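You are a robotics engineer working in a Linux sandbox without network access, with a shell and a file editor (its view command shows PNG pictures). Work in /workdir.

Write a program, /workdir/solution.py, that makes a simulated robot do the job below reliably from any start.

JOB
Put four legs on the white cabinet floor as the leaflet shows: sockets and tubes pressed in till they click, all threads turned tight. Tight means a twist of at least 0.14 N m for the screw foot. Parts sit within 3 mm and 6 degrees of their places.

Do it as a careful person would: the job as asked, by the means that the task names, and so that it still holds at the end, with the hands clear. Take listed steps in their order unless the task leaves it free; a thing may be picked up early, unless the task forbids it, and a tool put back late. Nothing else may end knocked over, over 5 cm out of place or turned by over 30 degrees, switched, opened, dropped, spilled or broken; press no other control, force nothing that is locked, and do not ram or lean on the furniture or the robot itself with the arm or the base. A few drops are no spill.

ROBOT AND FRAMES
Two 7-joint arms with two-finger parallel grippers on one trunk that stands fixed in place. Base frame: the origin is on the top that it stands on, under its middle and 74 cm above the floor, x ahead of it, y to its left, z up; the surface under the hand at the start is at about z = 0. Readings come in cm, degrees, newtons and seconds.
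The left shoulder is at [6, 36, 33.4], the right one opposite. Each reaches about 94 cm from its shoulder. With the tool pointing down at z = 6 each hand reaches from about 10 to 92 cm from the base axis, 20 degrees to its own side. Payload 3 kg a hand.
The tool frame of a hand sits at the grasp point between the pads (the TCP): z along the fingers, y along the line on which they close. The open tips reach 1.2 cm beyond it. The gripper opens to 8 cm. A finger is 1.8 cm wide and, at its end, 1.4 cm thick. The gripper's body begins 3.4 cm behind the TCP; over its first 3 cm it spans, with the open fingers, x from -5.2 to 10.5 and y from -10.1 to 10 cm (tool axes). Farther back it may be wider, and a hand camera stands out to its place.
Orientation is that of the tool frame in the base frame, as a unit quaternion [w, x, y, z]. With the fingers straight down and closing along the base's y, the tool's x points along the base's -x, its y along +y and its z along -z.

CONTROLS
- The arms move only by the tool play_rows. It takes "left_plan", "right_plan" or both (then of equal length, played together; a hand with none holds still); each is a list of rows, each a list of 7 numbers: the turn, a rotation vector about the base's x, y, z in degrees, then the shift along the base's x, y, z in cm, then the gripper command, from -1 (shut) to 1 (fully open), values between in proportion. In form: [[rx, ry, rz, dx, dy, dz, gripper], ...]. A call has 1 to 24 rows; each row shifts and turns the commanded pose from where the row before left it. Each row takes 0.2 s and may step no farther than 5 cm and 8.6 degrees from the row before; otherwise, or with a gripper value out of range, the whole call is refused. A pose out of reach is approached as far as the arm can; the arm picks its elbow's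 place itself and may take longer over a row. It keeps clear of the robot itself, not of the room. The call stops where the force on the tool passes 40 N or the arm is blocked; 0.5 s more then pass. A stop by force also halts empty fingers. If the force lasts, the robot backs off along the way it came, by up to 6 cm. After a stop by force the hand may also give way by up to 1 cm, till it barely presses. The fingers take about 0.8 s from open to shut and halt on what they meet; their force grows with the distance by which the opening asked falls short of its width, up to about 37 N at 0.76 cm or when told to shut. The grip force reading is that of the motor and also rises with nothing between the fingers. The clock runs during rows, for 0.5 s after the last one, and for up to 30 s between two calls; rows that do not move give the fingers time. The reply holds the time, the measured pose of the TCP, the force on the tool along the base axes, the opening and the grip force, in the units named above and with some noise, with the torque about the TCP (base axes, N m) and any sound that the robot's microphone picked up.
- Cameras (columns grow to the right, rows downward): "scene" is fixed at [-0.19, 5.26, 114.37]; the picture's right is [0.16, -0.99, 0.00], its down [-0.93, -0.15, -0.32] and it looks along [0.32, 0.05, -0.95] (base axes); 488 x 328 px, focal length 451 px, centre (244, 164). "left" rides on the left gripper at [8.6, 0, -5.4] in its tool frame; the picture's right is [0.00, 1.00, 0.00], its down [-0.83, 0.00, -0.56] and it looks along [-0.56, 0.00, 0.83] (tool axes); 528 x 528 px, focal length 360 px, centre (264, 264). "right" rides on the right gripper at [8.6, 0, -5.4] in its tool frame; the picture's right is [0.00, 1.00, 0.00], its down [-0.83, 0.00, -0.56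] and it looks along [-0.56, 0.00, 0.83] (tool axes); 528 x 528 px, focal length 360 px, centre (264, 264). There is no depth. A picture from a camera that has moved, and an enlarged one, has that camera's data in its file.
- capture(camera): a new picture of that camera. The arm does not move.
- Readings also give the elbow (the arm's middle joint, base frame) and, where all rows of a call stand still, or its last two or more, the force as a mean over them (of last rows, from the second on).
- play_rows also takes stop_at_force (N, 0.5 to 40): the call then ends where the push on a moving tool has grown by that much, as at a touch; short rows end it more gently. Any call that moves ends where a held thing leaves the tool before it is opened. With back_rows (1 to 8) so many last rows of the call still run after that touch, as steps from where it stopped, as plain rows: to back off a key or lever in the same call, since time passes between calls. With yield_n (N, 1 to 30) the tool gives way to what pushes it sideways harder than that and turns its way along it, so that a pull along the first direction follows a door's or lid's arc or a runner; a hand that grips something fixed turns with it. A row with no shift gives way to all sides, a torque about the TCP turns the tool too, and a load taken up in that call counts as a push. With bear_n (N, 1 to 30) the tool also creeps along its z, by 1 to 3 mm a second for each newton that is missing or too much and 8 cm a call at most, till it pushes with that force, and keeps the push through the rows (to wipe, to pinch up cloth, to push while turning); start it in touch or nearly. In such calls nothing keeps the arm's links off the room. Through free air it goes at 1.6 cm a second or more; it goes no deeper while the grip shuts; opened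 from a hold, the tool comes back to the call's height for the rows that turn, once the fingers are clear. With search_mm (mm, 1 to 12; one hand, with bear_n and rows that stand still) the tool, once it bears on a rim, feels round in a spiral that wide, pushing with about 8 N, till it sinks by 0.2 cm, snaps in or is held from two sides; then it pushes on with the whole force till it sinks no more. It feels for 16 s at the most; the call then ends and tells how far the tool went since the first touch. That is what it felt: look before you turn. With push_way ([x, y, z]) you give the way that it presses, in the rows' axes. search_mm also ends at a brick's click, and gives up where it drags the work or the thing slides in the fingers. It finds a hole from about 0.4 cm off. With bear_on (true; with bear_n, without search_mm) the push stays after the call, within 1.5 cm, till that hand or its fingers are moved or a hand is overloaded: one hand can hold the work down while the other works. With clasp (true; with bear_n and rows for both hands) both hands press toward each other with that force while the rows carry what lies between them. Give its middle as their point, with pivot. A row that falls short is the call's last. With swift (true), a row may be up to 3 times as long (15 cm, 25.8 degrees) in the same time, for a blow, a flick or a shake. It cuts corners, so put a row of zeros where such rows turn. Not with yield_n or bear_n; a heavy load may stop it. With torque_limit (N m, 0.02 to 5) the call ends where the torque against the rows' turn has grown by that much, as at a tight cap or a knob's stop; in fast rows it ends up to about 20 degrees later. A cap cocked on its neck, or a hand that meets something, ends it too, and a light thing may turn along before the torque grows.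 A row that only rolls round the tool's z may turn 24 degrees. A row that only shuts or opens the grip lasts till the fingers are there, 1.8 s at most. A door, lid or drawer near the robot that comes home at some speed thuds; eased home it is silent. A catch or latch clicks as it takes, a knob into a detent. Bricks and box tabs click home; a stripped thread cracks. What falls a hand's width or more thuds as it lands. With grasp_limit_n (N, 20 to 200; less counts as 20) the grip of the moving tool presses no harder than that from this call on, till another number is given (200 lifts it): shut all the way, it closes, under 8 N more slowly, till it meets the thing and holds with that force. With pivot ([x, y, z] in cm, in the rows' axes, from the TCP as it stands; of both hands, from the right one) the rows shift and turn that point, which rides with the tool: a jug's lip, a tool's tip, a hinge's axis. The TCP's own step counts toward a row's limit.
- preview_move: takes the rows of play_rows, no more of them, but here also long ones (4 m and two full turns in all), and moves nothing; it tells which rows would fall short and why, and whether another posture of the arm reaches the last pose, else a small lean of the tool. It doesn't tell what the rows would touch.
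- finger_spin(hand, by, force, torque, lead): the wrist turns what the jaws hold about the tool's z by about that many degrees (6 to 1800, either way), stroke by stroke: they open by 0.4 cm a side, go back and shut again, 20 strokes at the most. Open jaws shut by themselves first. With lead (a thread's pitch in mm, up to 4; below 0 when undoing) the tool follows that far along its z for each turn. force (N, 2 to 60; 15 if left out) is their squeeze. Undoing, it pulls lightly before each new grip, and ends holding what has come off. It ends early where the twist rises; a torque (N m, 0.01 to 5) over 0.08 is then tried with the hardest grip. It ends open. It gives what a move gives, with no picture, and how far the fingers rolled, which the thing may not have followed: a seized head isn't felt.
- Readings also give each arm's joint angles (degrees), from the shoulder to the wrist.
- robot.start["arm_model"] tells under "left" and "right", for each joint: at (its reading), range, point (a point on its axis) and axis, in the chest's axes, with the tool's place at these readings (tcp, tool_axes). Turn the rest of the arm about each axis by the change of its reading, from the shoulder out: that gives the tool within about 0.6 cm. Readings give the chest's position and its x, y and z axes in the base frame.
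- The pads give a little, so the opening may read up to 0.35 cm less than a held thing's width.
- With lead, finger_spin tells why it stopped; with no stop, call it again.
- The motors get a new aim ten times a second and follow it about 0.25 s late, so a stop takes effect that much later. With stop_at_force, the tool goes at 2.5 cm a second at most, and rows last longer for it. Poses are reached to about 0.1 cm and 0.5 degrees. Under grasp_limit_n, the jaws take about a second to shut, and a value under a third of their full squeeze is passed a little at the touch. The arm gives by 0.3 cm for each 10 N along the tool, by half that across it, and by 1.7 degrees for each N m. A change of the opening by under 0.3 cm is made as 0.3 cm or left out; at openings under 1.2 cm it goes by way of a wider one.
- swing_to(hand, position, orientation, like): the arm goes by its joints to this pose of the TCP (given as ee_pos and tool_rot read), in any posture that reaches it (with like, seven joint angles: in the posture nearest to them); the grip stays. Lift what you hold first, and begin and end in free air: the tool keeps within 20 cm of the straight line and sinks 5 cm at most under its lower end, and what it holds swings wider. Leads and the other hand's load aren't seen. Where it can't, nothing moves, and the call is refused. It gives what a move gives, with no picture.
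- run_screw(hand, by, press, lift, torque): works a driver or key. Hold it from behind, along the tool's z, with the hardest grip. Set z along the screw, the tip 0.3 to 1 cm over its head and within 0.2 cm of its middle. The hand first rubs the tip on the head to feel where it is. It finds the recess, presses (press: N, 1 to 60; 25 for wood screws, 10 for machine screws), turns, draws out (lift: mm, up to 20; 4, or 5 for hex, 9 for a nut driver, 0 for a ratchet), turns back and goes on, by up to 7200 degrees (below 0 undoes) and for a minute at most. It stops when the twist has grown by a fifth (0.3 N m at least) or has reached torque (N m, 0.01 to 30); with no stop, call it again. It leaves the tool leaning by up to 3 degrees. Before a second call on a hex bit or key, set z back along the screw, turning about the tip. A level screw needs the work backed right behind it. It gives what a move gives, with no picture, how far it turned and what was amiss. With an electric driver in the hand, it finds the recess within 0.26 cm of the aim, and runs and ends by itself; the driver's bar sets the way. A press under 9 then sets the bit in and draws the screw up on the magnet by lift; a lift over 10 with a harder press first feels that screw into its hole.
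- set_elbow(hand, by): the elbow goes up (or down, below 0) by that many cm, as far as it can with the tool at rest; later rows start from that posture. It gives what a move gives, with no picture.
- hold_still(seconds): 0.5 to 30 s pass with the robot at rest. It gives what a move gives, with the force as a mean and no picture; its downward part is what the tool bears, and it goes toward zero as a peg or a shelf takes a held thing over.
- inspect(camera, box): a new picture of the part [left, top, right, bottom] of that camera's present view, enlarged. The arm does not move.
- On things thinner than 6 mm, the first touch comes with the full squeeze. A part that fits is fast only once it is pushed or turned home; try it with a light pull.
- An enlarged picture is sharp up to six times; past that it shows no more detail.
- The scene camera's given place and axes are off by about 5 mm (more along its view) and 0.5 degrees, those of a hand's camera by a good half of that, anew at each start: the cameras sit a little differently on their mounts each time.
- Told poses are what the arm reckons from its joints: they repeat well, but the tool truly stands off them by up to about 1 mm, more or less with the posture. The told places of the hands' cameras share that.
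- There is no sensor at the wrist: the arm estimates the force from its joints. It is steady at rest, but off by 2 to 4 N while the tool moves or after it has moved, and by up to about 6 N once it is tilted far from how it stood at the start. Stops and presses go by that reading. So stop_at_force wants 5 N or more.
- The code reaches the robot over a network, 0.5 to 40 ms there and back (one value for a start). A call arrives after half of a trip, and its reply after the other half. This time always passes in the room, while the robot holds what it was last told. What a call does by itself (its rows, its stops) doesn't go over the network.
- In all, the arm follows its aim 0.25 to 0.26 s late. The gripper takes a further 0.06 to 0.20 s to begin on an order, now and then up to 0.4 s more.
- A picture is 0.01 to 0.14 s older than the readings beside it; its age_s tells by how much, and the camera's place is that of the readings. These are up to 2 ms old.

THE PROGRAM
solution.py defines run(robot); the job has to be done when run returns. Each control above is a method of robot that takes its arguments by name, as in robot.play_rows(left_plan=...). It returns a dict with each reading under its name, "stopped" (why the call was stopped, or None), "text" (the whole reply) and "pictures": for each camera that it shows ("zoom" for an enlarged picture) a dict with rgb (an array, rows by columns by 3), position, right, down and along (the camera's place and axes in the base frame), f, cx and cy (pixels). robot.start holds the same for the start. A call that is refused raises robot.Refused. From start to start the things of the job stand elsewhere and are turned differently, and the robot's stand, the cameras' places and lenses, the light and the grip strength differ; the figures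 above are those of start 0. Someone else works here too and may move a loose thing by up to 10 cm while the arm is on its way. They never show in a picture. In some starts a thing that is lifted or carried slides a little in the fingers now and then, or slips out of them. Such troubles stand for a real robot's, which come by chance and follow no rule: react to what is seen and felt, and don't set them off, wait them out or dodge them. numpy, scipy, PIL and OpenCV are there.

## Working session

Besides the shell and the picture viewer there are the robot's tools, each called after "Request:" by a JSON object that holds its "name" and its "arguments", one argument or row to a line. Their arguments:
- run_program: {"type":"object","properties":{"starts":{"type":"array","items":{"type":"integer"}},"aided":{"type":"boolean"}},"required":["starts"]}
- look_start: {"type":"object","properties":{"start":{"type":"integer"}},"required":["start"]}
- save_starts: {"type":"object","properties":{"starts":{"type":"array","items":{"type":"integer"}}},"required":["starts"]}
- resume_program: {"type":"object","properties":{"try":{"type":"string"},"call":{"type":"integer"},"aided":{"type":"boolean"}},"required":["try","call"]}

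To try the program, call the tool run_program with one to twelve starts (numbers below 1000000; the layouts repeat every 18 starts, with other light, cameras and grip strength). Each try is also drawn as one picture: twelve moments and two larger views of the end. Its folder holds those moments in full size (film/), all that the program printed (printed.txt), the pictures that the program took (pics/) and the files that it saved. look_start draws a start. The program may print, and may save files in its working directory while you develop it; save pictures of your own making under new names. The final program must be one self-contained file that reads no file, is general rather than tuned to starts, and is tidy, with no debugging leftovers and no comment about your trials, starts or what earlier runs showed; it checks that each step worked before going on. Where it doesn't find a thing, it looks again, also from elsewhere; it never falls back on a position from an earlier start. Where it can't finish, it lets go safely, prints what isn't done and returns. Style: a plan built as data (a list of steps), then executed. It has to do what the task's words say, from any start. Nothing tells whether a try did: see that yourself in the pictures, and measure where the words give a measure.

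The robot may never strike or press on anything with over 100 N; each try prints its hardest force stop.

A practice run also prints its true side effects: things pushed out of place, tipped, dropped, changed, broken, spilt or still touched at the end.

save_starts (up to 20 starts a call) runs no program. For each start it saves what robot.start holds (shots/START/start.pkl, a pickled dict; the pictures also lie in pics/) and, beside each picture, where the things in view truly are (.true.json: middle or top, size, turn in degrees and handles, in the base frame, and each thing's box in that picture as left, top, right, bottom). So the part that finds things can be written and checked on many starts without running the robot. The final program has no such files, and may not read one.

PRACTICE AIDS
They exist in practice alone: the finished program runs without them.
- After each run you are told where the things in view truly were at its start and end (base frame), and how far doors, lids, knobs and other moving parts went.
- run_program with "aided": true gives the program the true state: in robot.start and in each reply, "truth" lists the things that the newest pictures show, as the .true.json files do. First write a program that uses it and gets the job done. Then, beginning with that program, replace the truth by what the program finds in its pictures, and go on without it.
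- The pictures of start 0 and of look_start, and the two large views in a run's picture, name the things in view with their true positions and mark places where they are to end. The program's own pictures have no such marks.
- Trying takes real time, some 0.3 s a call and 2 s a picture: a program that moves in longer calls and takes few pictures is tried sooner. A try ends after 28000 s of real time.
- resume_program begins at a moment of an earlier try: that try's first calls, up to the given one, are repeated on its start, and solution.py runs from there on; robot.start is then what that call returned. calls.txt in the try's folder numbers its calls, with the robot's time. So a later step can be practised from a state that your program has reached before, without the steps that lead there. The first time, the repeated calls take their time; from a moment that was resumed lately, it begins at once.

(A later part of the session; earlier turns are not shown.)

```bash
cd /workdir && cat src/i*.py src/j*.py; cat t_floor.py; cat mkresume.py dev/resume.py dev/trace.py dev/replay.py
```

```text
# --------------------------------------------------------------------------------------------
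# Taking a part and putting it down
# --------------------------------------------------------------------------------------------

AWKWARD = 9.0       # a grasp that costs more is weighed against laying the part down anew
DOUBTFUL = 13.0     # one that costs still more, against a skewed grasp and against a shove
DETOUR = 5.0        # what it costs if the part has to be taken up once more
SKEWS = (-40, -20, 20, 40)


def choose_grasp(space, parts, kind, places):
    """The best way to bring one of some parts to its place, or else into the open, or None."""
    def straight(arm, part):
        return part.kind is kind and plan_grasp(space, arm, part, places)

    def aside(arm, part, skews=(0,)):
        return plan_grasp(space, arm, part, *resting_places(space, arm, part), skews, False)

    def askew(arm, part):
        return part.kind is TUBE and aside(arm, part, SKEWS)

    best = None
    for plan, good_enough in ((straight, AWKWARD), (aside, DOUBTFUL), (askew, DOUBTFUL),
                              (functools.partial(plan_shove, space), np.inf)):
        grasps = [best, *itertools.starmap(plan, itertools.product(space.arms, parts))]
        best = min(filter(None, grasps), default=None,
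                   key=lambda grasp: grasp.cost + DETOUR * (not grasp.fitting))
        if best and best.cost < good_enough:
            break
    return best


def next_grasp(space, kind, places):
    """A grasp on what lies on the place, else on a part of the kind, else on what hems one in."""
    def within(gap, where, shape):
        points = place_points(where, shape.points)
        return [part for part in space.loose() if clearance(part.solids(), points).min() < gap]

    spare = len(LEG_PLACES) - sum(part.fitted and part.kind is kind for part in space.parts)
    wanted = sorted(space.loose([kind]), key=lambda part: -part.quality)[:spare]
    if not wanted:
        raise Setback(f'no {kind.name} was found')
    first = within(1.0, places[0], kind) or wanted
    for parts in (first, within(3.5, first[0].pose, first[0].kind)):
        grasp = choose_grasp(space, parts, kind, places)
        if grasp:
            return grasp
    raise Setback(f'no {kind.name} lies so that it can be grasped')


def reach_for(space, kind, places):
    """Choose a part, make sure of how it lies, and bring an open hand before it."""
    grasp = next_grasp(space, kind, places)
    part, views = grasp.part, look_closely(space, grasp.arm, grasp.part)
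    recognise(space, part, views)
    for _ in range(3):
        grasp = choose_grasp(space, [part], kind, places)
        if not grasp:
            break
        space.travel(grasp.arm, grasp.posture)
        grasp.arm.open_to(8)
        views = views[-2:] + [take_view(space, grasp.arm)]
        if recognise(space, part, views):
            return grasp
    raise Setback(f'no grasp was found for the {part.kind.name} as it lies')


def shove(space, grasp):
    """Push a part into the open with shut fingers, and see where it has gone."""
    arm, start = grasp.arm, grasp.part.pose @ grasp.tool
    space.misses.append(start)
    arm.open_to(0)
    if not arm.move(start, stop_at_force=10):
        arm.move(shifted(start, grasp.stroke), pace=0.3, stop_at_force=10)
    arm.move(backed_off(arm.tool, STAND_OFF))
    arm.open_to(8)
    survey(space)


def draw_back(arm, opening):
    """Open the fingers and draw them back along themselves."""
    arm.open_to(opening)
    arm.load = None
    arm.move(backed_off(arm.tool, STAND_OFF))


def pick_up(space, grasp):
    arm, part = grasp.arm, grasp.part
    goal = part.pose @ grasp.tool
    arm.move(backed_off(goal, STAND_OFF - 1))
    arm.open_to(grasp.opening)
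    if not arm.move(goal, stop_at_force=10):
        arm.settle_at(goal, within=0.08)
    if arm.is_at(goal, 0.5):
        arm.open_to(0)
    if abs(arm.opening - grasp.width) > 0.45:
        space.misses.append(goal)
        draw_back(arm, grasp.opening)
        raise Setback(f'the fingers did not close on the {part.kind.name} as planned')
    arm.load, arm.hold, arm.gripped = part, grasp.hold, grasp.hold
    arm.move(shifted(arm.tool, LIFT * UP), stop_at_force=20)
    if arm.opening < EMPTY_OPENING:
        space.misses.append(goal)
    arm.check_load()


def carry(space, arm, targets, costs=0.0):
    """Bring the load above the best of some poses, and give that pose."""
    for _ in range(4):
        found = plan_release(space, arm, arm.load, arm.hold, arm.opening, targets, costs)
        if not found:
            break
        space.travel(arm, found[2])
        if look_at_load(space, arm) < 0.7:
            return found[1]
    raise Setback(f'the {arm.load.kind.name} cannot be put down as it is held')


def holding_at(arm, target, height):
    """The tool's pose that has the load some cm above a pose."""
    return shifted(target, height * UP) @ np.linalg.inv(arm.hold)


def lay_aside(space, arm):
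    """Lay the load down where there is room all round it."""
    target = carry(space, arm, *resting_places(space, arm, arm.load))
    arm.move(holding_at(arm, target, 1.5))
    arm.move(holding_at(arm, target, -0.3), pace=0.2, stop_at_force=5)
    arm.check_load()
    arm.load.layings += 1
    draw_back(arm, arm.opening + LET_GO)


# --------------------------------------------------------------------------------------------
# Fitting a part
# --------------------------------------------------------------------------------------------

def offsets_from(places, where):
    """How far a pose is aside of a place and above it, and turned against the nearest one."""
    shift = where[:3, 3] - places[0, :3, 3]
    turned = length(difference(places, where)[1]).min()
    return length(shift[:2]), shift[2], tilt_of(where) if len(places) > 2 else turned


def stands_in(places, part):
    """Whether a part has gone into its place, be it fast or not."""
    _, above, turned = offsets_from(places, part.pose)
    aside = length((part.tip - places[0, :3, 3])[:2])
    return aside < 0.6 and -0.6 < above < part.kind.entry - 0.3 and turned < 14


def clicks(space):
    """How many more joints have clicked home than popped open during the present step."""
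    heard = ' '.join(space.sounds)
    return heard.count('snap') + heard.count('click') - heard.count('pop')


def push_in(arm, places, target):
    """Lower the load, feel for the hole if it meets a rim, and push it straight in."""
    part, kind = arm.load, arm.load.kind
    arm.move(holding_at(arm, target, kind.loose - 0.3), pace=0.25, stop_at_force=6)
    arm.check_load()
    if offsets_from(places, part.pose)[1] > 0.55 * kind.entry:
        arm.play(np.zeros((3, 6)), bear_n=10, search_mm=4, push_way=[0, 0, -1])
        arm.check_load()
    # A tilted part would bind, so it is set upright over the spot that its tip has found.
    found = shifted(target, (part.tip - target[:3, 3]) * [1, 1, 0])
    arm.move(holding_at(arm, found, offsets_from(places, part.pose)[1]))
    if stands_in(places, part):
        arm.move(holding_at(arm, found, kind.loose - 1.7), pace=0.12, stop_at_force=kind.push)
    arm.check_load()


def put_in(space, arm, places):
    """Put the load into its place, and push it home if it will go.

    What has gone in part of the way is let go: if it binds, a pull would lift the floor.
    """
    part, kind = arm.load, arm.load.kind
    for _ in range(3):
        target = carry(space, arm, places)
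        for _ in range(3):
            arm.move(holding_at(arm, target, kind.entry + 0.8))
            if look_at_load(space, arm) < 0.2:
                break
        arm.settle_at(holding_at(arm, target, kind.entry + 0.6))
        push_in(arm, places, target)
        part.fitted = kind.snaps and clicks(space) > 0
        if not part.fitted:
            look_at_load(space, arm)
        if part.fitted or stands_in(places, part):
            draw_back(arm, arm.opening + LET_GO)
            part.pose = shifted(target, 0 if part.fitted else kind.loose * UP)
            return part
        arm.move(shifted(arm.tool, (kind.entry + 2) * UP))
        arm.check_load()
    raise Setback(f'the {kind.name} did not go into its place')


def stand_over(space, part, places):
    """Bring a hand, fingers down, above a part that stands in its place, and look at it."""
    top = places[0, :3, 3] + (part.kind.loose + part.kind.points[:, 2].max()) * UP
    tools = pose(top + (STAND_OFF - 1) * UP, tool_rotation(SPINS[::3]))
    for arm in sorted(space.arms, key=lambda arm: -arm.chain.side * top[1]):
        found = space.best_posture(arm, tools, onward=[shifted(tools, -STAND_OFF * UP)])
        if found:
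            break
    else:
        raise Setback(f'no hand can be brought over the {part.kind.name}')
    space.travel(arm, found[2][0])
    arm.open_to(8)
    check_in_place(space, part, places, [take_view(space, arm)])
    return arm


def upright(tool):
    """The nearest rotation to the tool's that has the fingers straight down."""
    return frame_from(-UP, tool[:3, 0])[:, [1, 2, 0]]


def check_in_place(space, part, places, views):
    part.pose, part.quality = fit(part, views, space.things(but=part), STANDING_DOUBT, by_colour=0)
    if part.quality < BORNE_OUT or not stands_in(places, part):
        raise Setback(f'the {part.kind.name} was not seen standing in its place')


def press_home(space, part, places):
    """Press on a part's rim with the fingertips, harder each time, till the leg has clicked."""
    arm = stand_over(space, part, places)
    radius, rim = part.kind.mouths[0]
    above = pose(places[0, :3, 3] + (rim + 3.5) * UP, upright(arm.tool))
    arm.open_to(2 * radius - 0.7)
    for pace in (0.12, 0.25, 0.4):
        arm.settle_at(above, within=0.08)
        arm.move(shifted(above, -3 * UP), pace=0.3, stop_at_force=6)
        arm.move(shifted(arm.tool, -2.4 * UP), pace=pace, stop_at_force=40)
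        arm.move(above)
        if home := clicks(space) >= int(part.kind.snaps):
            break
    arm.move(shifted(above, 4 * UP))
    if not home:
        raise Setback(f'the press on the {part.kind.name} brought no click')


def turn_down(arm):
    """Turn what stands between the jaws for a turn and a half; tell whether it has come tight."""
    reply = arm.call('finger_spin', hand=arm.name, by=540, lead=10 * THREAD_PITCH,
                     torque=TIGHTENING_TORQUE)
    return 'rose to the torque' in reply['text']


def screw_tight(space, part, places):
    """Turn a foot down by its head till the twist rises, and see that it is right down.

    The elbow wanders as the wrist works, so the arm takes its stand anew between rounds.
    """
    width, _, head, _ = part.kind.grips[0]
    for _ in range(5):
        arm = stand_over(space, part, places)
        above = np.clip(offsets_from(places, part.pose)[1], 0, part.kind.loose)
        goal = pose(places[0, :3, 3] + (head + PAD_MIDDLE + above) * UP, upright(arm.tool))
        arm.open_to(width + 2)
        if not arm.move(goal, stop_at_force=10):
            arm.settle_at(goal)
        tight = arm.is_at(goal) and turn_down(arm)
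        part.pose = shifted(part.pose, np.clip((arm.tool - goal)[2, 3], -above, 0) * UP)
        draw_back(arm, width + 2.5)
        if tight:
            break
    check_in_place(space, part, places, [take_view(space, arm)])
    if not tight or offsets_from(places, part.pose)[1] > 0.45:
        raise Setback('the foot has not been turned right down and tight')
    if clicks(space) < 0:
        press_home(space, part, places)


def fit_part(space, kind, leg, fasten):
    """Bring a part of some kind to a leg, unless one stands there already, and make it fast."""
    places = homes(space, kind, leg)
    part = next((part for part in space.loose([kind]) if stands_in(places, part)), None)
    for _ in range(0 if part else 6):
        grasp = reach_for(space, kind, places)
        if grasp.stroke is not None:
            shove(space, grasp)
            continue
        pick_up(space, grasp)
        if grasp.fitting:
            part = put_in(space, grasp.arm, places)
            break
        lay_aside(space, grasp.arm)
    if not part:
        raise Setback(f'no {kind.name} came to lie so that it can be fitted')
    if not part.fitted:
        fasten(space, part, places)
        turned = length(difference(places, part.pose)[1])
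        part.pose, part.fitted = places[np.argmin(turned)], True


# --------------------------------------------------------------------------------------------
# The plan
# --------------------------------------------------------------------------------------------

SIGHT_DOUBT = 0.15


def sits_right(space, part, leg, views):
    where, quality = fit(part, views, space.things(but=part), STANDING_DOUBT, by_colour=0)
    aside, above, turned = offsets_from(homes(space, part.kind, leg), where)
    return quality > BORNE_OUT and max(aside, abs(above)) < 0.3 + SIGHT_DOUBT and turned < 6


def check_leg(space, leg):
    """Measure how the parts of a leg sit, from low enough to see under the foot's head."""
    parts = {part.kind: part for part in space.parts
             if part.fitted and stands_in(homes(space, part.kind, leg), part)}
    views = []
    for view in itertools.islice(views_round(space, space.arm_by(leg), parts[TUBE], (44, 52)), 5):
        views.append(view)
        if len(views) > 1 and all(sits_right(space, part, leg, views) for part in parts.values()):
            return
    raise Setback('a part of the leg was not seen to sit right')


def free_hands(space):
    """Lay down whatever a hand holds; where there is no better place, right below it."""
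    for arm in space.arms:
        try:
            if arm.load:
                lay_aside(space, arm)
        except TROUBLES:
            if arm.load:
                arm.move(shifted(arm.tool, -arm.tool[2, 3] * UP), stop_at_force=6)
                draw_back(arm, arm.opening + LET_GO)


def withdraw(space):
    free_hands(space)
    for arm in sorted(space.arms, key=lambda arm: -np.abs(arm.joints - PARKED).max()):
        space.park(arm)


@dataclass
class Step:
    name: str
    action: object
    arguments: tuple = ()


PLAN = [
    Step('find the cabinet floor and the parts', take_bearings),
    *(Step(f'press in the {name} socket', fit_part, (SOCKET, leg, press_home))
      for name, leg in LEGS.items()),
    *(Step(f'press in the {name} tube', fit_part, (TUBE, leg, press_home))
      for name, leg in LEGS.items()),
    *(Step(f'screw in the {name} foot', fit_part, (FOOT, leg, screw_tight))
      for name, leg in LEGS.items()),
    *(Step(f'check the {name} leg', check_leg, (leg,)) for name, leg in LEGS.items()),
]
ATTEMPTS = 10
TROUBLES = (Setback, ValueError)    # the latter comes of a picture with nothing to go by


def carry_out(space, step):
    """Try a step till it has worked; after a setback, begin with empty hands and a fresh look."""
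    space.sounds.clear()
    for attempt in range(ATTEMPTS):
        try:
            if attempt and space.parts:
                free_hands(space)
                survey(space)
            step.action(space, *step.arguments)
            return True
        except TROUBLES as setback:
            print(f'Setback in "{step.name}": {setback}.')
    return False


def run(robot):
    space, to_do = Workspace(robot), list(PLAN)
    while to_do and carry_out(space, to_do[0]):
        to_do.pop(0)
    not_done = [step.name for step in to_do]
    try:
        withdraw(space)
    except TROUBLES as setback:
        not_done.append(f'draw the arms back ({setback})')
    if not_done:
        print(f'Not done: {"; ".join(not_done)}.')
    else:
        print('All four legs are fitted and tight.')
exec(open('/workdir/dev/replay.py').read())
np.set_printoptions(suppress=True,precision=2,linewidth=200)
def assembly(space):
    face = box(*np.outer(FLOOR.half[:2], (-1, 1)), (-0.01, 0))
    holes = [cylinder(HOLE_RADIUS, (-0.01, 0), x, y) for x, y, _ in HOLES]
    fitted = [solid.moved(pose((part.middle - space.floor[:3, 3]) @ space.floor[:3, :3]))
              for part in space.parts if part.fitted for solid in part.kind.solids[:2]]
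    return Kind('floor', [face, *holes, *fitted], round=False)
DOUBT=np.array([2,2,.5,.03,.03,.05])
def measure(w,views,verbose=False):
    kind=assembly(w); t0=time.time()
    views=[v for v in views if v.shows(w.floor[:3,3])]
    occ=[s for p in w.loose() for s in p.solids()]
    res=[]
    for s in shifted(w.floor,1.8*np.array([(x,y,0) for x in(0,-1,1) for y in (0,-1,1)])):
        res.append(fit(Part(kind,s),views,occ,DOUBT,reaches=(1.2,0.6,0.3),by_colour=0))
        if verbose: print('    ',(res[-1][0]-w.floor)[:3,3],'%.2f'%res[-1][1])
    P,q=max(res,key=lambda r:r[1])
    print('  n',len(views),'q%.2f'%q,'first %.2f'%res[0][1],(place_points(P,LEG_PLACES)-place_points(w.floor,LEG_PLACES)).tolist() and ' '.join(str(x) for x in place_points(P,LEG_PLACES)-place_points(w.floor,LEG_PLACES)),'%.1fs'%(time.time()-t0),flush=True)
def plain(run,ns,w):
    out=[]
    for n in ns:
        f=glob.glob(f'runs/{run}/pics/{n:03d}_*.png')[0]; p=json.load(open(f[:-3]+'json')); p['rgb']=np.asarray(Image.open(f).convert('RGB'))
        a=w.arms['right' in f]; R=np.array([p[k] for k in('right','down','along')]).T
        a.tool=pose(p['position'],Rotation.from_matrix(R).as_matrix())@np.linalg.inv(CAMERA_MOUNT); a.opening=8; a.joints=PARKED; w.other(a).joints=PARKED
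        v=View(p,a,w.other(a)); v.rate_pixels(w.floor,w.bench,w.leaflet); out.append(v)
    return out
if __name__=='__main__':
  if sys.argv[1]=='242':
    r=Run('043_start242')
    for nf,ns in (((3,0),[281,284,287,290,293,296,301,304,307,310,313,316]),((4,2),[518,521,524,527,530,533,537,540,543,546,549,552]),((4,2),[626,629,632,635,638,641,645,649,652,655,658,661]),((4,2),[959,962,965,968,971,974,978,981,984,987,990,993])):
        k=next(i for i,e in enumerate(r.views) if sum(p[2] for p in e['state']['parts'])==sum(nf)); w=r.space(k)
        for a in w.arms: a.load=None
        measure(w,plain('042_start242',ns,w),True)
  else:
    for name in sys.argv[1:]:
        r=Run(name); print(name)
        for l in open(r.path+'/log.txt'):
            if 'note_parts -> views' in l:
                ks=eval(l.split('views')[1]); w=r.space(ks[-1])
                if w.arms[0].white is None: w=r.space(ks[-1]+1)
                measure(w,[r.view(k,w)[1] for k in ks])
"""mkresume.py body.py RUN:VIEW ... : solution.py that restores the state at a view and runs body(space)"""
import sys,pickle,base64,build,glob
body=sys.argv[1]; states=[]
for a in sys.argv[2:]:
    run,k=a.split(':'); d=pickle.load(open(sorted(glob.glob('runs/*'+run))[-1]+'/trace.pkl','rb')); v=d['views'][int(k)]
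    states.append(dict(start={a:d['start'][a] for a in('arm_model','chest position')},state=v['state'],t=v['t'])); print(run,'resume at call',v['n'],'t',v['t'])
blob=base64.b64encode(pickle.dumps(states)).decode()
src=build.lib()+'\nimport pickle,base64\nSTATES=pickle.loads(base64.b64decode(%r))\n'%blob+open('dev/resume.py').read()+open(body).read()+'''
def run(robot):
    body(restore(robot))
'''+open('dev/trace.py').read()
open('solution.py','w').write(src)
# resume helper: rebuild the workspace from a saved view state and go on with the plan
def restore(robot):
    d=min(STATES,key=lambda d:abs(d['t']-robot.start['time']))
    for key in ('arm_model','chest position'):
        if key not in robot.start: robot.start[key]=d['start'][key]
    st=d['state']; w=Workspace(robot); S=lambda v:v and Solid(*v)
    w.floor=st['floor']; w.bench=S(st['bench']); w.screen=S(st['screen']); w.furniture=[S(v) for v in st['furniture']]; w.leaflet=[S(v) for v in st['leaflet']]; w.misses=list(st['misses'])
    w.parts=[Part([q for q in KINDS if q.name==n][0],P.copy(),f,q) for n,P,f,q in st['parts']]
    for a,e in zip(w.arms,st['arms']):
        for key in('camera_error','white','hold','grip','gripped'): setattr(a,key,e[key])
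        a.load=None if e['load'] is None else w.parts[e['load']]
    return w
import pickle, time, sys, traceback, faulthandler
faulthandler.enable(open('fault.txt','w'))
np.set_printoptions(suppress=True,precision=2,linewidth=200)
T={'t':0,'views':[],'n':0,'truth':[],'f':None,'depth':0}
def log(*a):
    if T['f'] is None: T['f']=open('log.txt','w')
    print('%6.1f %s'%(T['t'],' '*T['depth']),*a,file=T['f'],flush=True)
def pd(p): return '%s %s t%d q%.2f'%(p.kind.name,p.middle,round(tilt_of(p.pose)),p.quality)
def td(p):
    ts=[t for t in T['truth'] if t['name'].endswith(p.kind.name)]
    if not ts: return ''
    t=min(ts,key=lambda t:np.linalg.norm(p.middle-t['centre']))
    return 'err %s tilt %.1f/%s'%(p.middle-t['centre'],tilt_of(p.pose),t['tilt'])
def gd(g):
    if not g: return '-'
    if g.stroke is not None: return '%s %s SHOVE c%.1f by %s from %s'%(g.arm.name,pd(g.part),g.cost,g.stroke,(g.part.pose@g.tool)[:3,3]-g.part.middle)
    W=g.part.pose@g.tool; G=np.linalg.inv(g.hold); k=np.hypot(*G[:2,3])/max(np.hypot(*G[:2,2]),1e-6) if np.hypot(*G[:2,2])>0.01 else .3
    return '%s %s %s c%.1f w%.1f z%.1f s%.1f p%d slant%d o%.1f'%(g.arm.name,pd(g.part),'fit' if g.fitting else 'ASIDE',g.cost,g.width,G[2,3]+k*G[2,2],k-.3,round(angle_between(G[:3,2],-UP)*np.sign(G[2,0]+1e-6)),round(angle_between(W[:3,2],-UP)),g.opening)
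_call=Arm.call
def call(self,control,**k):
    r=_call(self,control,**k); T['t']=r.get('time',T['t']); T['n']+=1
    ex=[l for l in r.get('text','').splitlines() if l.startswith(('heard','stopped','fingers','strokes')) or 'since' in l]
    opts={a:b for a,b in k.items() if a not in('left_plan','right_plan','hand','position','orientation','like','seconds')}
    if control=='finger_spin': log('spin',self.name,self.joints.round(),self.tool[2,3].round(2),[l[:110] for l in r['text'].splitlines() if 'roll' in l][:1])
    elif ex or r.get('stopped'):
        log('.',control[:6],list(opts.values())[:2],self.tool[:3,3],'F',np.array(r[self.name+'_ft_force']),'o%.2f'%self.opening,[e.replace('the force on the tool changed by as much as was asked','felt').replace('tool went since the first touch','went').split(';')[0][:70] for e in ex] or r.get('stopped') or '')
    return r
Arm.call=call
_sw=Arm.swing
def swing(self,q):
    q0=self.joints; ok=_sw(self,q); T['n']+=ok
    if not ok: log('REFUSED',q0.round(),q.round())
    elif self.chain.apart(self.joints,q)>9: log('OFF POSTURE',self.joints.round(),q.round())
    return ok
Arm.swing=swing
def snapshot(space):
    S=lambda s:s and (s.pose,s.half,s.rounding)
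    return dict(floor=space.floor,bench=S(space.bench),screen=S(space.screen),furniture=[S(s) for s in space.furniture],leaflet=[S(s) for s in space.leaflet],misses=list(space.misses),
        parts=[(p.kind.name,p.pose.copy(),p.fitted,p.quality) for p in space.parts],
        arms=[dict(joints=a.joints,tool=a.tool,opening=a.opening,camera_error=a.camera_error,white=a.white,hold=a.hold,gripped=a.gripped,grip=a.grip,load=space.parts.index(a.load) if a.load in space.parts else None) for a in space.arms])
class Spy:
    def __init__(s,r): s.r=r
    def __getattr__(s,n): return getattr(s.r,n)
    def capture(s,**k):
        r=s.r.capture(**k); T['n']+=1; T['truth']=r.get('truth') or []; T['pic']={a:b for a,b in r['pictures'][k['camera']].items() if a!='rgb'}; return r
_take=take_view
def take_view(space,arm):
    v=_take(space,arm); v.k=len(T['views'])
    T['views'].append(dict(by=sys._getframe(1).f_code.co_name,arm=arm.name,pic=T['pic'],truth=T['truth'],state=snapshot(space),t=T['t'],n=T['n']))
    return v
def wrap(name,before=None,after=None):
    f=globals()[name]
    def g(*a,**k):
        if before: log(name,before(*a,**k))
        t0=time.process_time(); T['depth']+=1
        try: r=f(*a,**k)
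        except Setback as e:
            if not hasattr(e,'told'): e.told=1; log('SETBACK in',name,':',e,'view',len(T['views'])-1,'call',T['n'])
            raise
        finally: T['depth']-=1
        if after: log(name,'->',after(r,*a,**k),'(%.1fs cpu)'%(time.process_time()-t0))
        return r
    globals()[name]=g
    for s in PLAN:
        if s.action is f: s.action=g
        s.arguments=tuple(g if x is f else x for x in s.arguments)
wrap('note_parts',after=lambda r,space,views:'views %s\n'%[v.k for v in views]+'\n'.join('            '+pd(p) for p in space.loose()))
wrap('calibrate',after=lambda r,views,fl:(r[0][:3,3],len(r[1]),np.std(r[1]).round(2)))
wrap('next_grasp',after=lambda r,*a:gd(r))
wrap('recognise',after=lambda r,space,part,views:(r,[v.k for v in views],pd(part),td(part),'last %.2f'%fit(part,views[-1:],space.things(but=part),reaches=(0.2,))[1]))
wrap('reach_for')
_mv=Arm.move
def move(self,goal,*a,**k):
    r=_mv(self,goal,*a,**k); who=sys._getframe(1).f_code.co_name
    if who=='ease': log('EASE',self.joints.round())
    elif not r and not self.is_at(goal,0.45): log('SHORT',who,self.name,difference(self.tool,goal)[0],self.joints.round())
    return r
Arm.move=move
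_ot=Arm.open_to
def open_to(self,w):
    _ot(self,w)
    if w==0: log('shut o%.2f'%self.opening)
Arm.open_to=open_to
wrap('pick_up',before=lambda space,g:gd(g),after=lambda r,space,g:'o%.2f'%g.arm.opening)
def lad(r,space,arm):
    T['views'][-1]['hold']=arm.hold
    v=T['last']; return 'SLID '*(arm.gripped is arm.hold)+'v%d moved %.2f hold %s axis %s q%.2f %s'%(len(T['views'])-1,r,arm.hold[:3,3],arm.hold[:3,2],fit(arm.load,[v],space.things(),reaches=(0.2,),by_colour=False)[1],td(arm.load))
_t2=take_view
def take_view(space,arm):
    T['last']=_t2(space,arm); T['views'][-1]['by']=sys._getframe(1).f_code.co_name; return T['last']
wrap('look_at_load',after=lad)
wrap('shove',before=lambda space,g:gd(g)); wrap('carry'); wrap('lay_aside',before=lambda *a:'',after=lambda r,*a:'')
_db=draw_back
def draw_back(arm,opening):
    if arm.load: log('let go',pd(arm.load),'tool',arm.tool[:3,3]); T['views'][-1].setdefault('letgo',[]).append((arm.tool,arm.hold))
    _db(arm,opening)
wrap('put_in',after=lambda r,*a:(r.fitted,pd(r)))
wrap('check_in_place',after=lambda r,space,part,places,views:([v.k for v in views],pd(part),np.array(offsets_from(places,part.pose)),td(part)))
wrap('press_home',before=lambda *a:''); wrap('screw_tight',before=lambda *a:'')
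wrap('fit_part',before=lambda space,kind,leg,f:'======== %s %s call %d'%(kind.name,leg,T['n']))
_of=offsets_from
def offsets_from(places,where):
    r=_of(places,where)
    if sys._getframe(1).f_code.co_name=='sits_right': log('final',where[:3,3],np.array(r),'q%.2f'%sys._getframe(1).f_locals['quality'])
    return r
wrap('check_leg',before=lambda *a:'',after=lambda *a:'ok'); wrap('survey',before=lambda *a:'')
wrap('take_bearings',after=lambda r,space:(space.bench.low,space.bench.high))
_run=run
def run(robot):
    try: _run(Spy(robot))
    except Exception: log(traceback.format_exc()); print(traceback.format_exc())
    finally:
        pickle.dump(dict(start={k:v for k,v in robot.start.items() if k!='pictures'},views=T['views']),open('trace.pkl','wb'))
import build,sys,pickle,glob,time,json; exec(build.lib()); exec(open('/workdir/dev/data.py').read())
class Run:
    def __init__(s,name):
        s.path=sorted(glob.glob('/workdir/runs/*'+name))[-1]; s.d=pickle.load(open(s.path+'/trace.pkl','rb')); s.views=s.d['views']
        s.pics=[f for f in sorted(glob.glob(s.path+'/pics/*.png'),key=lambda f:int(f.split('/')[-1].split('_')[0])) if not f.split('/')[-1].startswith('000_')][-len(s.views):]
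    def space(s,k):
        st=s.views[k]['state']; r=Stub(); r.start=s.d['start']; w=Workspace(r); S=lambda v:v and Solid(*v)
        w.floor=st['floor']; w.bench=S(st['bench']); w.screen=S(st['screen']); w.furniture=[S(v) for v in st['furniture']]; w.leaflet=[S(v) for v in st['leaflet']]; w.misses=list(st['misses'])
        w.parts=[Part([q for q in KINDS if q.name==n][0],P.copy(),f,q) for n,P,f,q in st['parts']]
        for a,e in zip(w.arms,st['arms']):
            for key in('joints','tool','opening','camera_error','white','hold','grip'): setattr(a,key,e[key])
            a.load=None if e['load'] is None else w.parts[e['load']]
        for a,e in zip(w.arms,st['arms']): a.gripped=e.get('gripped',e['hold'])
        return w
    def view(s,k,w=None,like=None):
        own=s.space(k); e=s.views[k]; a=own.arms[e['arm']=='right']; p=dict(e['pic']); p['rgb']=np.asarray(Image.open(s.pics[k]).convert('RGB'))
        v=View(p,a,own.other(a)); v.k=k; v.e=e; w=w or own; v.arm=w.arms[e['arm']=='right']
        if v.arm.white is not None: v.rate_pixels(w.floor,w.bench,w.leaflet)
        return w,v
    def truth(s,k,p):
        ts=[t for t in s.views[k]['truth'] if t['name'].endswith(p.kind.name)]
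        return min(ts,key=lambda t:np.linalg.norm(p.middle-t['centre'])) if ts else None
def overlay(v,p,occ=(),crop=(84,168,444,528),z=1.4):
    im=255*np.clip(v.rgb/255,0,1)**0.6; M=np.array([[z,0,-z*crop[0]],[0,z,-z*crop[1]]]); im=cv2.warpAffine(im,M,(int(z*(crop[2]-crop[0])),int(z*(crop[3]-crop[1]))),flags=cv2.INTER_CUBIC)
    o=Outline(p,v,list(occ))
    for q,out in zip(v.project(place_points(p.pose,o.points))*z+M[:,2],o.outer): cv2.circle(im,tuple(np.round(q*8).astype(int)),10,(255,0,0) if out else (0,255,255),-1,shift=3)
    cv2.putText(im,'v%d'%v.k,(4,16),0,0.6,(255,255,0),2)
    return im
```

```bash
cd /workdir && ls runs | tail -12; d=runs/042_start242; ls $d; ls $d/pics | sed -n 1,400p | tr '\n' ' ' | cut -c1-3000; echo; sed -n 335,360p $d/calls.txt | cut -c1-220; cat $d/printed.txt
```

```text
042_start250
042_start251
042_start252
042_start253
043_start242
043_start244
043_start245
043_start248
044_start242
045_start242
046_start242
047_start242
calls.txt
film
film.png
pics
printed.txt
solution.py
000_left.json 000_left.png 000_right.json 000_right.png 000_scene.json 000_scene.png 009_left.json 009_left.png 012_left.json 012_left.png 015_left.json 015_left.png 019_left.json 019_left.png 022_left.json 022_left.png 026_left.json 026_left.png 029_left.json 029_left.png 033_left.json 033_left.png 036_left.json 036_left.png 040_left.json 040_left.png 046_right.json 046_right.png 049_right.json 049_right.png 053_right.json 053_right.png 056_right.json 056_right.png 060_right.json 060_right.png 063_right.json 063_right.png 067_right.json 067_right.png 070_right.json 070_right.png 074_right.json 074_right.png 078_right.json 078_right.png 081_right.json 081_right.png 086_right.json 086_right.png 096_right.json 096_right.png 099_right.json 099_right.png 1000_right.json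 1000_right.png 1004_right.json 1004_right.png 1019_right.json 1019_right.png 1022_right.json 1022_right.png 1028_right.json 1028_right.png 1032_right.json 1032_right.png 1035_right.json 1035_right.png 1041_right.json 1041_right.png 1045_right.json 1045_right.png 1048_right.json 1048_right.png 1055_right.json 1055_right.png 1060_right.json 1060_right.png 1063_right.json 1063_right.png 1066_right.json 1066_right.png 1069_right.json 1069_right.png 1072_right.json 1072_right.png 1075_right.json 1075_right.png 1079_left.json 1079_left.png 1082_left.json 1082_left.png 1085_left.json 1085_left.png 1088_left.json 1088_left.png 1091_left.json 1091_left.png 1094_left.json 1094_left.png 1097_left.json 1097_left.png 1100_left.json 1100_left.png 1103_left.json 1103_left.png 1106_left.json 1106_left.png 1109_left.json 1109_left.png 1112_left.json 1112_left.png 1116_right.json 1116_right.png 1119_right.json 1119_right.png 1122_right.json 1122_right.png 1126_right.json 1126_right.png 1129_right.json 1129_right.png 1132_right.json 1132_right.png 1135_right.json 1135_right.png 1138_right.json 1138_right.png 1141_right.json 1141_right.png 1144_right.json 1144_right.png 1147_right.json 1147_right.png 1150_right.json 1150_right.png 1154_left.json 1154_left.png 1157_left.json 1157_left.png 1160_left.json 1160_left.png 1163_left.json 1163_left.png 1166_left.json 1166_left.png 1169_left.json 1169_left.png 116_left.json 116_left.png 1172_left.json 1172_left.png 1176_left.json 1176_left.png 1181_left.json 1181_left.png 1191_left.json 1191_left.png 1194_left.json 1194_left.png 119_left.json 119_left.png 1200_left.json 1200_left.png 1204_left.json 1204_left.png 1207_left.json 1207_left.png 1213_left.json 1213_left.png 1217_left.json 1217_left.png 1220_left.json 1220_left.png 1226_left.json 1226_left.png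 1232_left.json 1232_left.png 1235_left.json 1235_left.png 1243_left.json 1243_left.png 1246_left.json 1246_left.png 1249_left.json 1249_left.png 124_left.json 124_left.png 1252_left.json 1252_left.png 1255_left.json 1255_left.png 1258_left.json 1258_left.png 1262_right.json 1262_right.png 1265_right.json 1265_right.png 1268_right.json 1268_right.png 1271_right.json 1271_right.png 1274_right.json 1274_right.png 12

335 539.0 s hold_still
336 539.0 s capture
337 541.2 s play_rows
338 542.2 s hold_still
339 542.2 s capture
340 543.5 s play_rows
341 544.3 s play_rows
342 545.2 s play_rows
343 546.6 s play_rows
344 551.6 s play_rows
345 552.3 s play_rows
346 555.0 s play_rows
347 556.0 s hold_still
348 556.0 s capture
349 558.6 s play_rows
350 559.7 s swing_to
351 560.7 s hold_still
352 560.8 s capture
353 562.9 s play_rows
354 563.9 s hold_still
355 563.9 s capture
356 565.1 s play_rows
357 566.1 s hold_still
358 566.1 s capture
359 567.4 s play_rows
360 568.4 s hold_still
Setback in "press in the near right socket": the socket did not go into its place.
Setback in "press in the near left tube": the tube cannot be put down as it is held.
Setback in "press in the near left tube": the tube did not go into its place.
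Setback in "press in the near left tube": the tube did not go into its place.
Setback in "press in the near left tube": the tube did not go into its place.
Setback in "press in the near left tube": the tube did not go into its place.
Setback in "press in the near left tube": the tube did not go into its place.
Setback in "press in the near left tube": the tube did not go into its place.
Setback in "press in the near left tube": the tube did not go into its place.
Setback in "press in the near left tube": the tube did not go into its place.
Setback in "press in the near left tube": the tube did not go into its place.
Not done: press in the near left tube; press in the near right tube; screw in the far right foot; screw in the far left foot; screw in the near left foot; screw in the near right foot; check the far right leg; check the far left leg; check the near left leg; check the near right leg.
```

```bash
cd /workdir && d=runs/042_start242; grep -n capture $d/calls.txt | sed -n 1,400p | awk '{print $1,$2,$3}' | tr '\n' ';' | cut -c1-6000; cat mont.py
```

```text
6:6 17.4 s;9:9 19.6 s;12:12 21.9 s;15:15 25.6 s;18:18 28.8 s;21:21 31.1 s;24:24 33.6 s;27:27 36.8 s;30:30 39.9 s;33:33 42.5 s;38:38 49.7 s;41:41 51.9 s;44:44 55.3 s;47:47 59.2 s;50:50 61.4 s;53:53 64.0 s;56:56 67.6 s;59:59 70.9 s;62:62 73.6 s;65:65 98.9 s;68:68 102.3 s;72:72 108.3 s;80:80 122.9 s;83:83 127.4 s;97:97 154.7 s;100:100 158.1 s;104:104 163.2 s;113:113 179.4 s;116:116 183.0 s;125:125 194.5 s;131:131 203.2 s;140:140 220.7 s;143:143 224.1 s;148:148 231.8 s;158:158 249.4 s;161:161 252.2 s;173:173 275.6 s;176:176 280.9 s;180:180 287.5 s;192:192 305.1 s;195:195 309.6 s;202:202 323.2 s;206:206 328.9 s;209:209 333.5 s;212:212 336.9 s;218:218 350.3 s;222:222 355.6 s;225:225 359.7 s;231:231 376.6 s;237:237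 387.6 s;245:245 401.6 s;248:248 404.7 s;251:251 407.8 s;254:254 411.2 s;257:257 413.9 s;260:260 416.6 s;264:264 422.6 s;267:267 426.0 s;270:270 429.1 s;273:273 431.6 s;276:276 434.3 s;279:279 436.9 s;283:283 453.5 s;286:286 457.3 s;290:290 462.4 s;300:300 479.9 s;303:303 482.7 s;316:316 510.0 s;319:319 513.2 s;324:324 520.9 s;336:336 539.0 s;339:339 542.2 s;348:348 556.0 s;352:352 560.8 s;355:355 563.9 s;358:358 566.1 s;361:361 568.4 s;372:372 599.4 s;375:375 603.2 s;379:379 610.4 s;388:388 626.5 s;391:391 629.3 s;403:403 651.3 s;406:406 654.6 s;411:411 663.5 s;420:420 678.9 s;427:427 691.6 s;430:430 694.3 s;434:434 700.1 s;443:443 718.5 s;446:446 721.3 s;455:455 737.2 s;460:460 747.0 s;463:463 752.9 s;470:470 766.4 s;473:473 769.1 s;476:476 772.5 s;479:479 775.8 s;482:482 778.2 s;485:485 781.5 s;489:489 787.2 s;492:492 790.0 s;495:495 792.3 s;498:498 795.2 s;501:501 797.7 s;504:504 800.3 s;508:508 818.9 s;511:511 822.3 s;515:515 827.6 s;526:526 847.6 s;529:529 851.0 s;535:535 872.4 s;539:539 877.1 s;542:542 880.4 s;548:548 901.6 s;552:552 906.2 s;555:555 909.6 s;561:561 930.9 s;568:568 943.9 s;575:575 956.7 s;578:578 959.8 s;581:581 962.1 s;584:584 965.9 s;587:587 968.9 s;590:590 971.4 s;594:594 976.6 s;597:597 979.5 s;600:600 982.1 s;603:603 985.2 s;606:606 987.8 s;609:609 990.3 s;613:613 1008.1 s;616:616 1011.2 s;621:621 1018.4 s;633:633 1038.6 s;636:636 1042.0 s;642:642 1063.3 s;646:646 1067.8 s;649:649 1071.2 s;657:657 1093.5 s;661:661 1098.2 s;664:664 1101.5 s;671:671 1123.6 s;677:677 1133.1 s;684:684 1146.2 s;687:687 1148.7 s;690:690 1151.0 s;693:693 1153.6 s;696:696 1156.2 s;699:699 1158.7 s;703:703 1164.4 s;706:706 1167.3 s;709:709 1169.9 s;712:712 1173.6 s;715:715 1176.2 s;718:718 1179.1 s;722:722 1196.8 s;725:725 1200.2 s;729:729 1206.8 s;740:740 1224.2 s;743:743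 1227.3 s;750:750 1249.5 s;754:754 1255.0 s;757:757 1258.4 s;763:763 1279.7 s;767:767 1284.2 s;770:770 1287.3 s;778:778 1310.1 s;785:785 1320.8 s;793:793 1334.7 s;796:796 1337.2 s;799:799 1339.6 s;802:802 1342.3 s;805:805 1344.8 s;808:808 1347.3 s;812:812 1352.5 s;815:815 1355.2 s;818:818 1358.0 s;821:821 1361.1 s;824:824 1363.6 s;827:827 1366.1 s;831:831 1383.5 s;834:834 1386.7 s;838:838 1393.1 s;849:849 1410.1 s;852:852 1413.2 s;858:858 1434.8 s;862:862 1439.4 s;865:865 1442.5 s;871:871 1464.0 s;875:875 1468.6 s;878:878 1472.0 s;884:884 1493.4 s;891:891 1504.4 s;899:899 1518.3 s;902:902 1520.9 s;905:905 1523.6 s;908:908 1526.3 s;911:911 1529.0 s;914:914 1531.5 s;918:918 1536.8 s;921:921 1539.6 s;924:924 1542.2 s;927:927 1545.6 s;930:930 1548.2 s;933:933 1550.8 s;937:937 1570.1 s;940:940 1573.2 s;944:944 1579.1 s;958:958 1600.5 s;961:961 1603.9 s;967:967 1625.4 s;971:971 1630.1 s;974:974 1633.5 s;980:980 1655.0 s;984:984 1659.8 s;987:987 1662.9 s;993:993 1684.1 s;998:998 1693.2 s;1001:1001 1696.3 s;1004:1004 1698.8 s;1007:1007 1701.9 s;1010:1010 1705.0 s;1013:1013 1708.2 s;1017:1017 1714.0 s;1020:1020 1717.1 s;1023:1023 1719.8 s;1026:1026 1723.0 s;1029:1029 1725.5 s;1032:1032 1728.0 s;1035:1035 1743.2 s;1038:1038 1746.5 s;1041:1041 1748.8 s;1044:1044 1753.0 s;1047:1047 1755.5 s;1050:1050 1758.2 s;1054:1054 1763.9 s;1057:1057 1767.1 s;1060:1060 1769.8 s;1063:1063 1773.9 s;1066:1066 1776.1 s;1069:1069 1778.9 s;1072:1072 1794.2 s;1075:1075 1797.0 s;1078:1078 1800.4 s;1081:1081 1804.3 s;1084:1084 1807.1 s;1087:1087 1810.2 s;1091:1091 1817.0 s;1094:1094 1819.8 s;1097:1097 1823.0 s;1100:1100 1827.1 s;1103:1103 1829.5 s;1106:1106 1832.5 s;1109:1109 1847.8 s;1113:1113 1851.8 s;1118:1118 1860.5 s;1127:1127 1878.6 s;1130:1130 1881.5 s;1136:1136 1902.4 s;1140:1140 1906.8 s;1143:1143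 1909.5 s;1149:1149 1930.5 s;1153:1153 1934.9 s;1156:1156 1937.9 s;1162:1162 1958.9 s;1167:1167 1966.8 s;1170:1170 1969.3 s;1178:1178 1982.9 s;1181:1181 1986.0 s;1184:1184 1988.7 s;1187:1187 1991.9 s;1190:1190 1994.2 s;1193:1193 1996.9 s;1197:1197 2002.0 s;1200:1200 2005.0 s;1203:1203 2007.6 s;1206:1206 2010.3 s;1209:1209 2012.9 s;1212:1212 2015.7 s;1216:1216 2029.5 s;1219:1219 2032.7 s;1223:1223 2047.4 s;1226:1226 2050.6 s;1229:1229 2052.8 s;1232:1232 2056.5 s;1235:1235 2059.0 s;1238:1238 2061.7 s;1242:1242 2067.5 s;1245:1245 2070.2 s;1248:1248 2072.8 s;1251:1251 2075.8 s;1254:1254 2078.8 s;1257:1257 2081.3 s;1261:1261 2095.7 s;1264:1264 2099.6 s;1268:1268 2113.7 s;1271:1271 2117.6 s;1274:1274 2120.8 s;1277:1277 2123.9 s;1280:1280 2126.5 s;1283:1283 2129.5 s;1287:1287 2135.3 s;1290:1290 2138.4 s;1293:1293 2141.1 s;1296:1296 2143.9 s;1299:1299 2147.2 s;1302:1302 2149.7 s;1306:1306 2165.1 s;1309:1309 2168.5 s;1312:1312 2182.4 s;1315:1315 2185.7 s;1319:1319 2191.3 s;1328:1328 2206.5 s;1331:1331 2209.8 s;1337:1337 2230.8 s;1341:1341 2235.5 s;1344:1344 2238.8 s;1350:1350 2259.8 s;1354:1354 2264.5 s;1357:1357 2267.8 s;1363:1363 2288.6 s;1368:1368 2296.7 s;1376:1376 2311.4 s;1379:1379 2314.0 s;1382:1382 2316.5 s;1385:1385 2319.4 s;1388:1388 2322.2 s;1391:1391 2324.6 s;1395:1395 2330.1 s;1398:1398 2333.1 s;1401:1401 2335.8 s;1404:1404 2339.0 s;1407:1407 2341.4 s;1410:1410 2344.2 s;1414:1414 2358.8 s;1419:1419 2366.1 s;1422:1422 2369.5 s;1426:1426 2376.4 s;1429:1429 2390.3 s;1432:1432 2393.6 s;1435:1435 2396.7 s;1438:1438 2400.2 s;1441:1441 2402.8 s;1444:1444 2405.6 s;1448:1448 2411.9 s;1451:1451 2415.1 s;1454:1454 2417.4 s;1457:1457 2420.1 s;1460:1460 24
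import sys, cv2, numpy as np, glob
run=sys.argv[1]; cols=int(sys.argv[2]); w=int(sys.argv[3])
ims=[]
for n in sys.argv[4:]:
    f=glob.glob(f'runs/{run}/pics/{int(n):03d}_*.png')[0]
    im=cv2.resize(cv2.imread(f),(w,w),interpolation=cv2.INTER_AREA)
    cv2.putText(im,f.split('/')[-1][:-4],(4,16),0,0.55,(0,255,255),2); ims.append(im)
while len(ims)%cols: ims.append(0*ims[0])
cv2.imwrite('pics/m1.png',np.vstack([np.hstack(ims[i:i+cols]) for i in range(0,len(ims),cols)]))
```

```bash
cd /workdir && python mont.py 042_start242 3 528 040 078 552 549 316 531 2>/dev/null || python mont.py 042_start242 3 528 040 078 552 549 316 530; ls runs/042_start242/pics | grep png | awk -F_ '$1>480 && $1<560' | tr '\n' ' '
```

```text
489_right.png 493_right.png 502_right.png 507_right.png 510_right.png 518_right.png 521_right.png 524_right.png 527_right.png 530_right.png 533_right.png 537_left.png 540_left.png 543_left.png 546_left.png 549_left.png 552_left.png 557_right.png 
```

View /workdir/pics/m1.png

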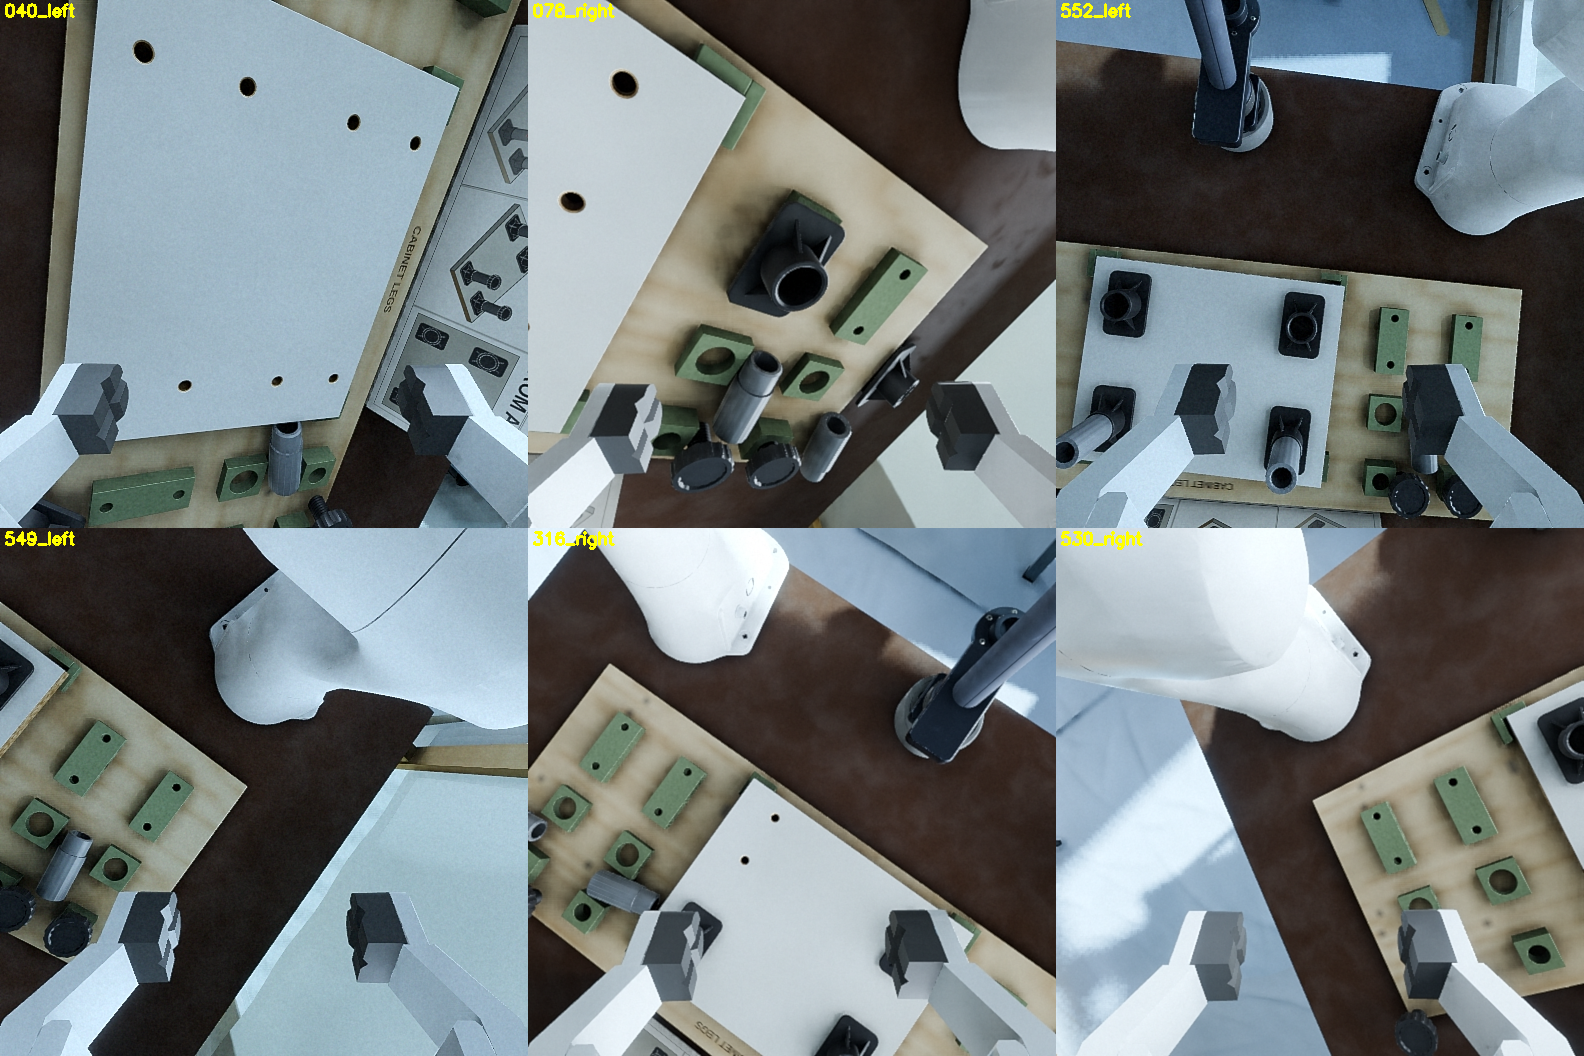

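```bash
cd /workdir && ls runs/042_start242/pics | grep png | awk -F_ '$1>195 && $1<515' | tr '\n' ' '; sed -n 196,245p runs/042_start242/calls.txt | tr '\n' ';'
```

```text
202_left.png 205_left.png 210_left.png 223_left.png 226_left.png 234_left.png 238_left.png 241_left.png 244_left.png 251_left.png 255_left.png 259_left.png 265_left.png 272_left.png 281_left.png 284_left.png 287_left.png 290_left.png 293_left.png 296_left.png 301_right.png 304_right.png 307_right.png 310_right.png 313_right.png 316_right.png 321_left.png 324_left.png 328_left.png 339_left.png 342_left.png 356_right.png 359_right.png 364_right.png 377_right.png 380_right.png 390_right.png 394_right.png 397_right.png 400_right.png 403_right.png 415_left.png 418_left.png 422_left.png 432_left.png 435_left.png 448_right.png 451_right.png 456_right.png 465_right.png 473_right.png 476_right.png 480_right.png 489_right.png 493_right.png 502_right.png 507_right.png 510_right.png 196 312.1 s play_rows;197 312.8 s play_rows;198 314.3 s play_rows;199 321.5 s play_rows;200 322.2 s play_rows;201 323.2 s hold_still;202 323.2 s capture;203 326.8 s play_rows;204 327.8 s swing_to;205 328.8 s hold_still;206 328.9 s capture;207 332.5 s play_rows;208 333.5 s hold_still;209 333.5 s capture;210 335.9 s play_rows;211 336.9 s hold_still;212 336.9 s capture;213 339.5 s play_rows;214 340.5 s play_rows;215 348.5 s play_rows;216 349.2 s play_rows;217 350.2 s hold_still;218 350.3 s capture;219 353.7 s play_rows;220 354.6 s swing_to;221 355.6 s hold_still;222 355.6 s capture;223 358.7 s play_rows;224 359.7 s hold_still;225 359.7 s capture;226 362.4 s play_rows;227 363.3 s play_rows;228 374.9 s play_rows;229 375.6 s play_rows;230 376.6 s hold_still;231 376.6 s capture;232 379.9 s play_rows;233 383.4 s swing_to;234 384.4 s swing_to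;235 386.6 s swing_to;236 387.6 s hold_still;237 387.6 s capture;238 391.0 s play_rows;239 393.0 s play_rows;240 393.9 s play_rows;241 397.2 s play_rows;242 398.4 s swing_to;243 400.6 s swing_to;244 401.6 s hold_still;245 401.6 s capture;
```

```bash
cd /workdir && python mont.py 042_start242 4 400 223 226 234 238 244 251 259 265 380 390 394 397 400 403 465 507
```

```text
(no output)
```

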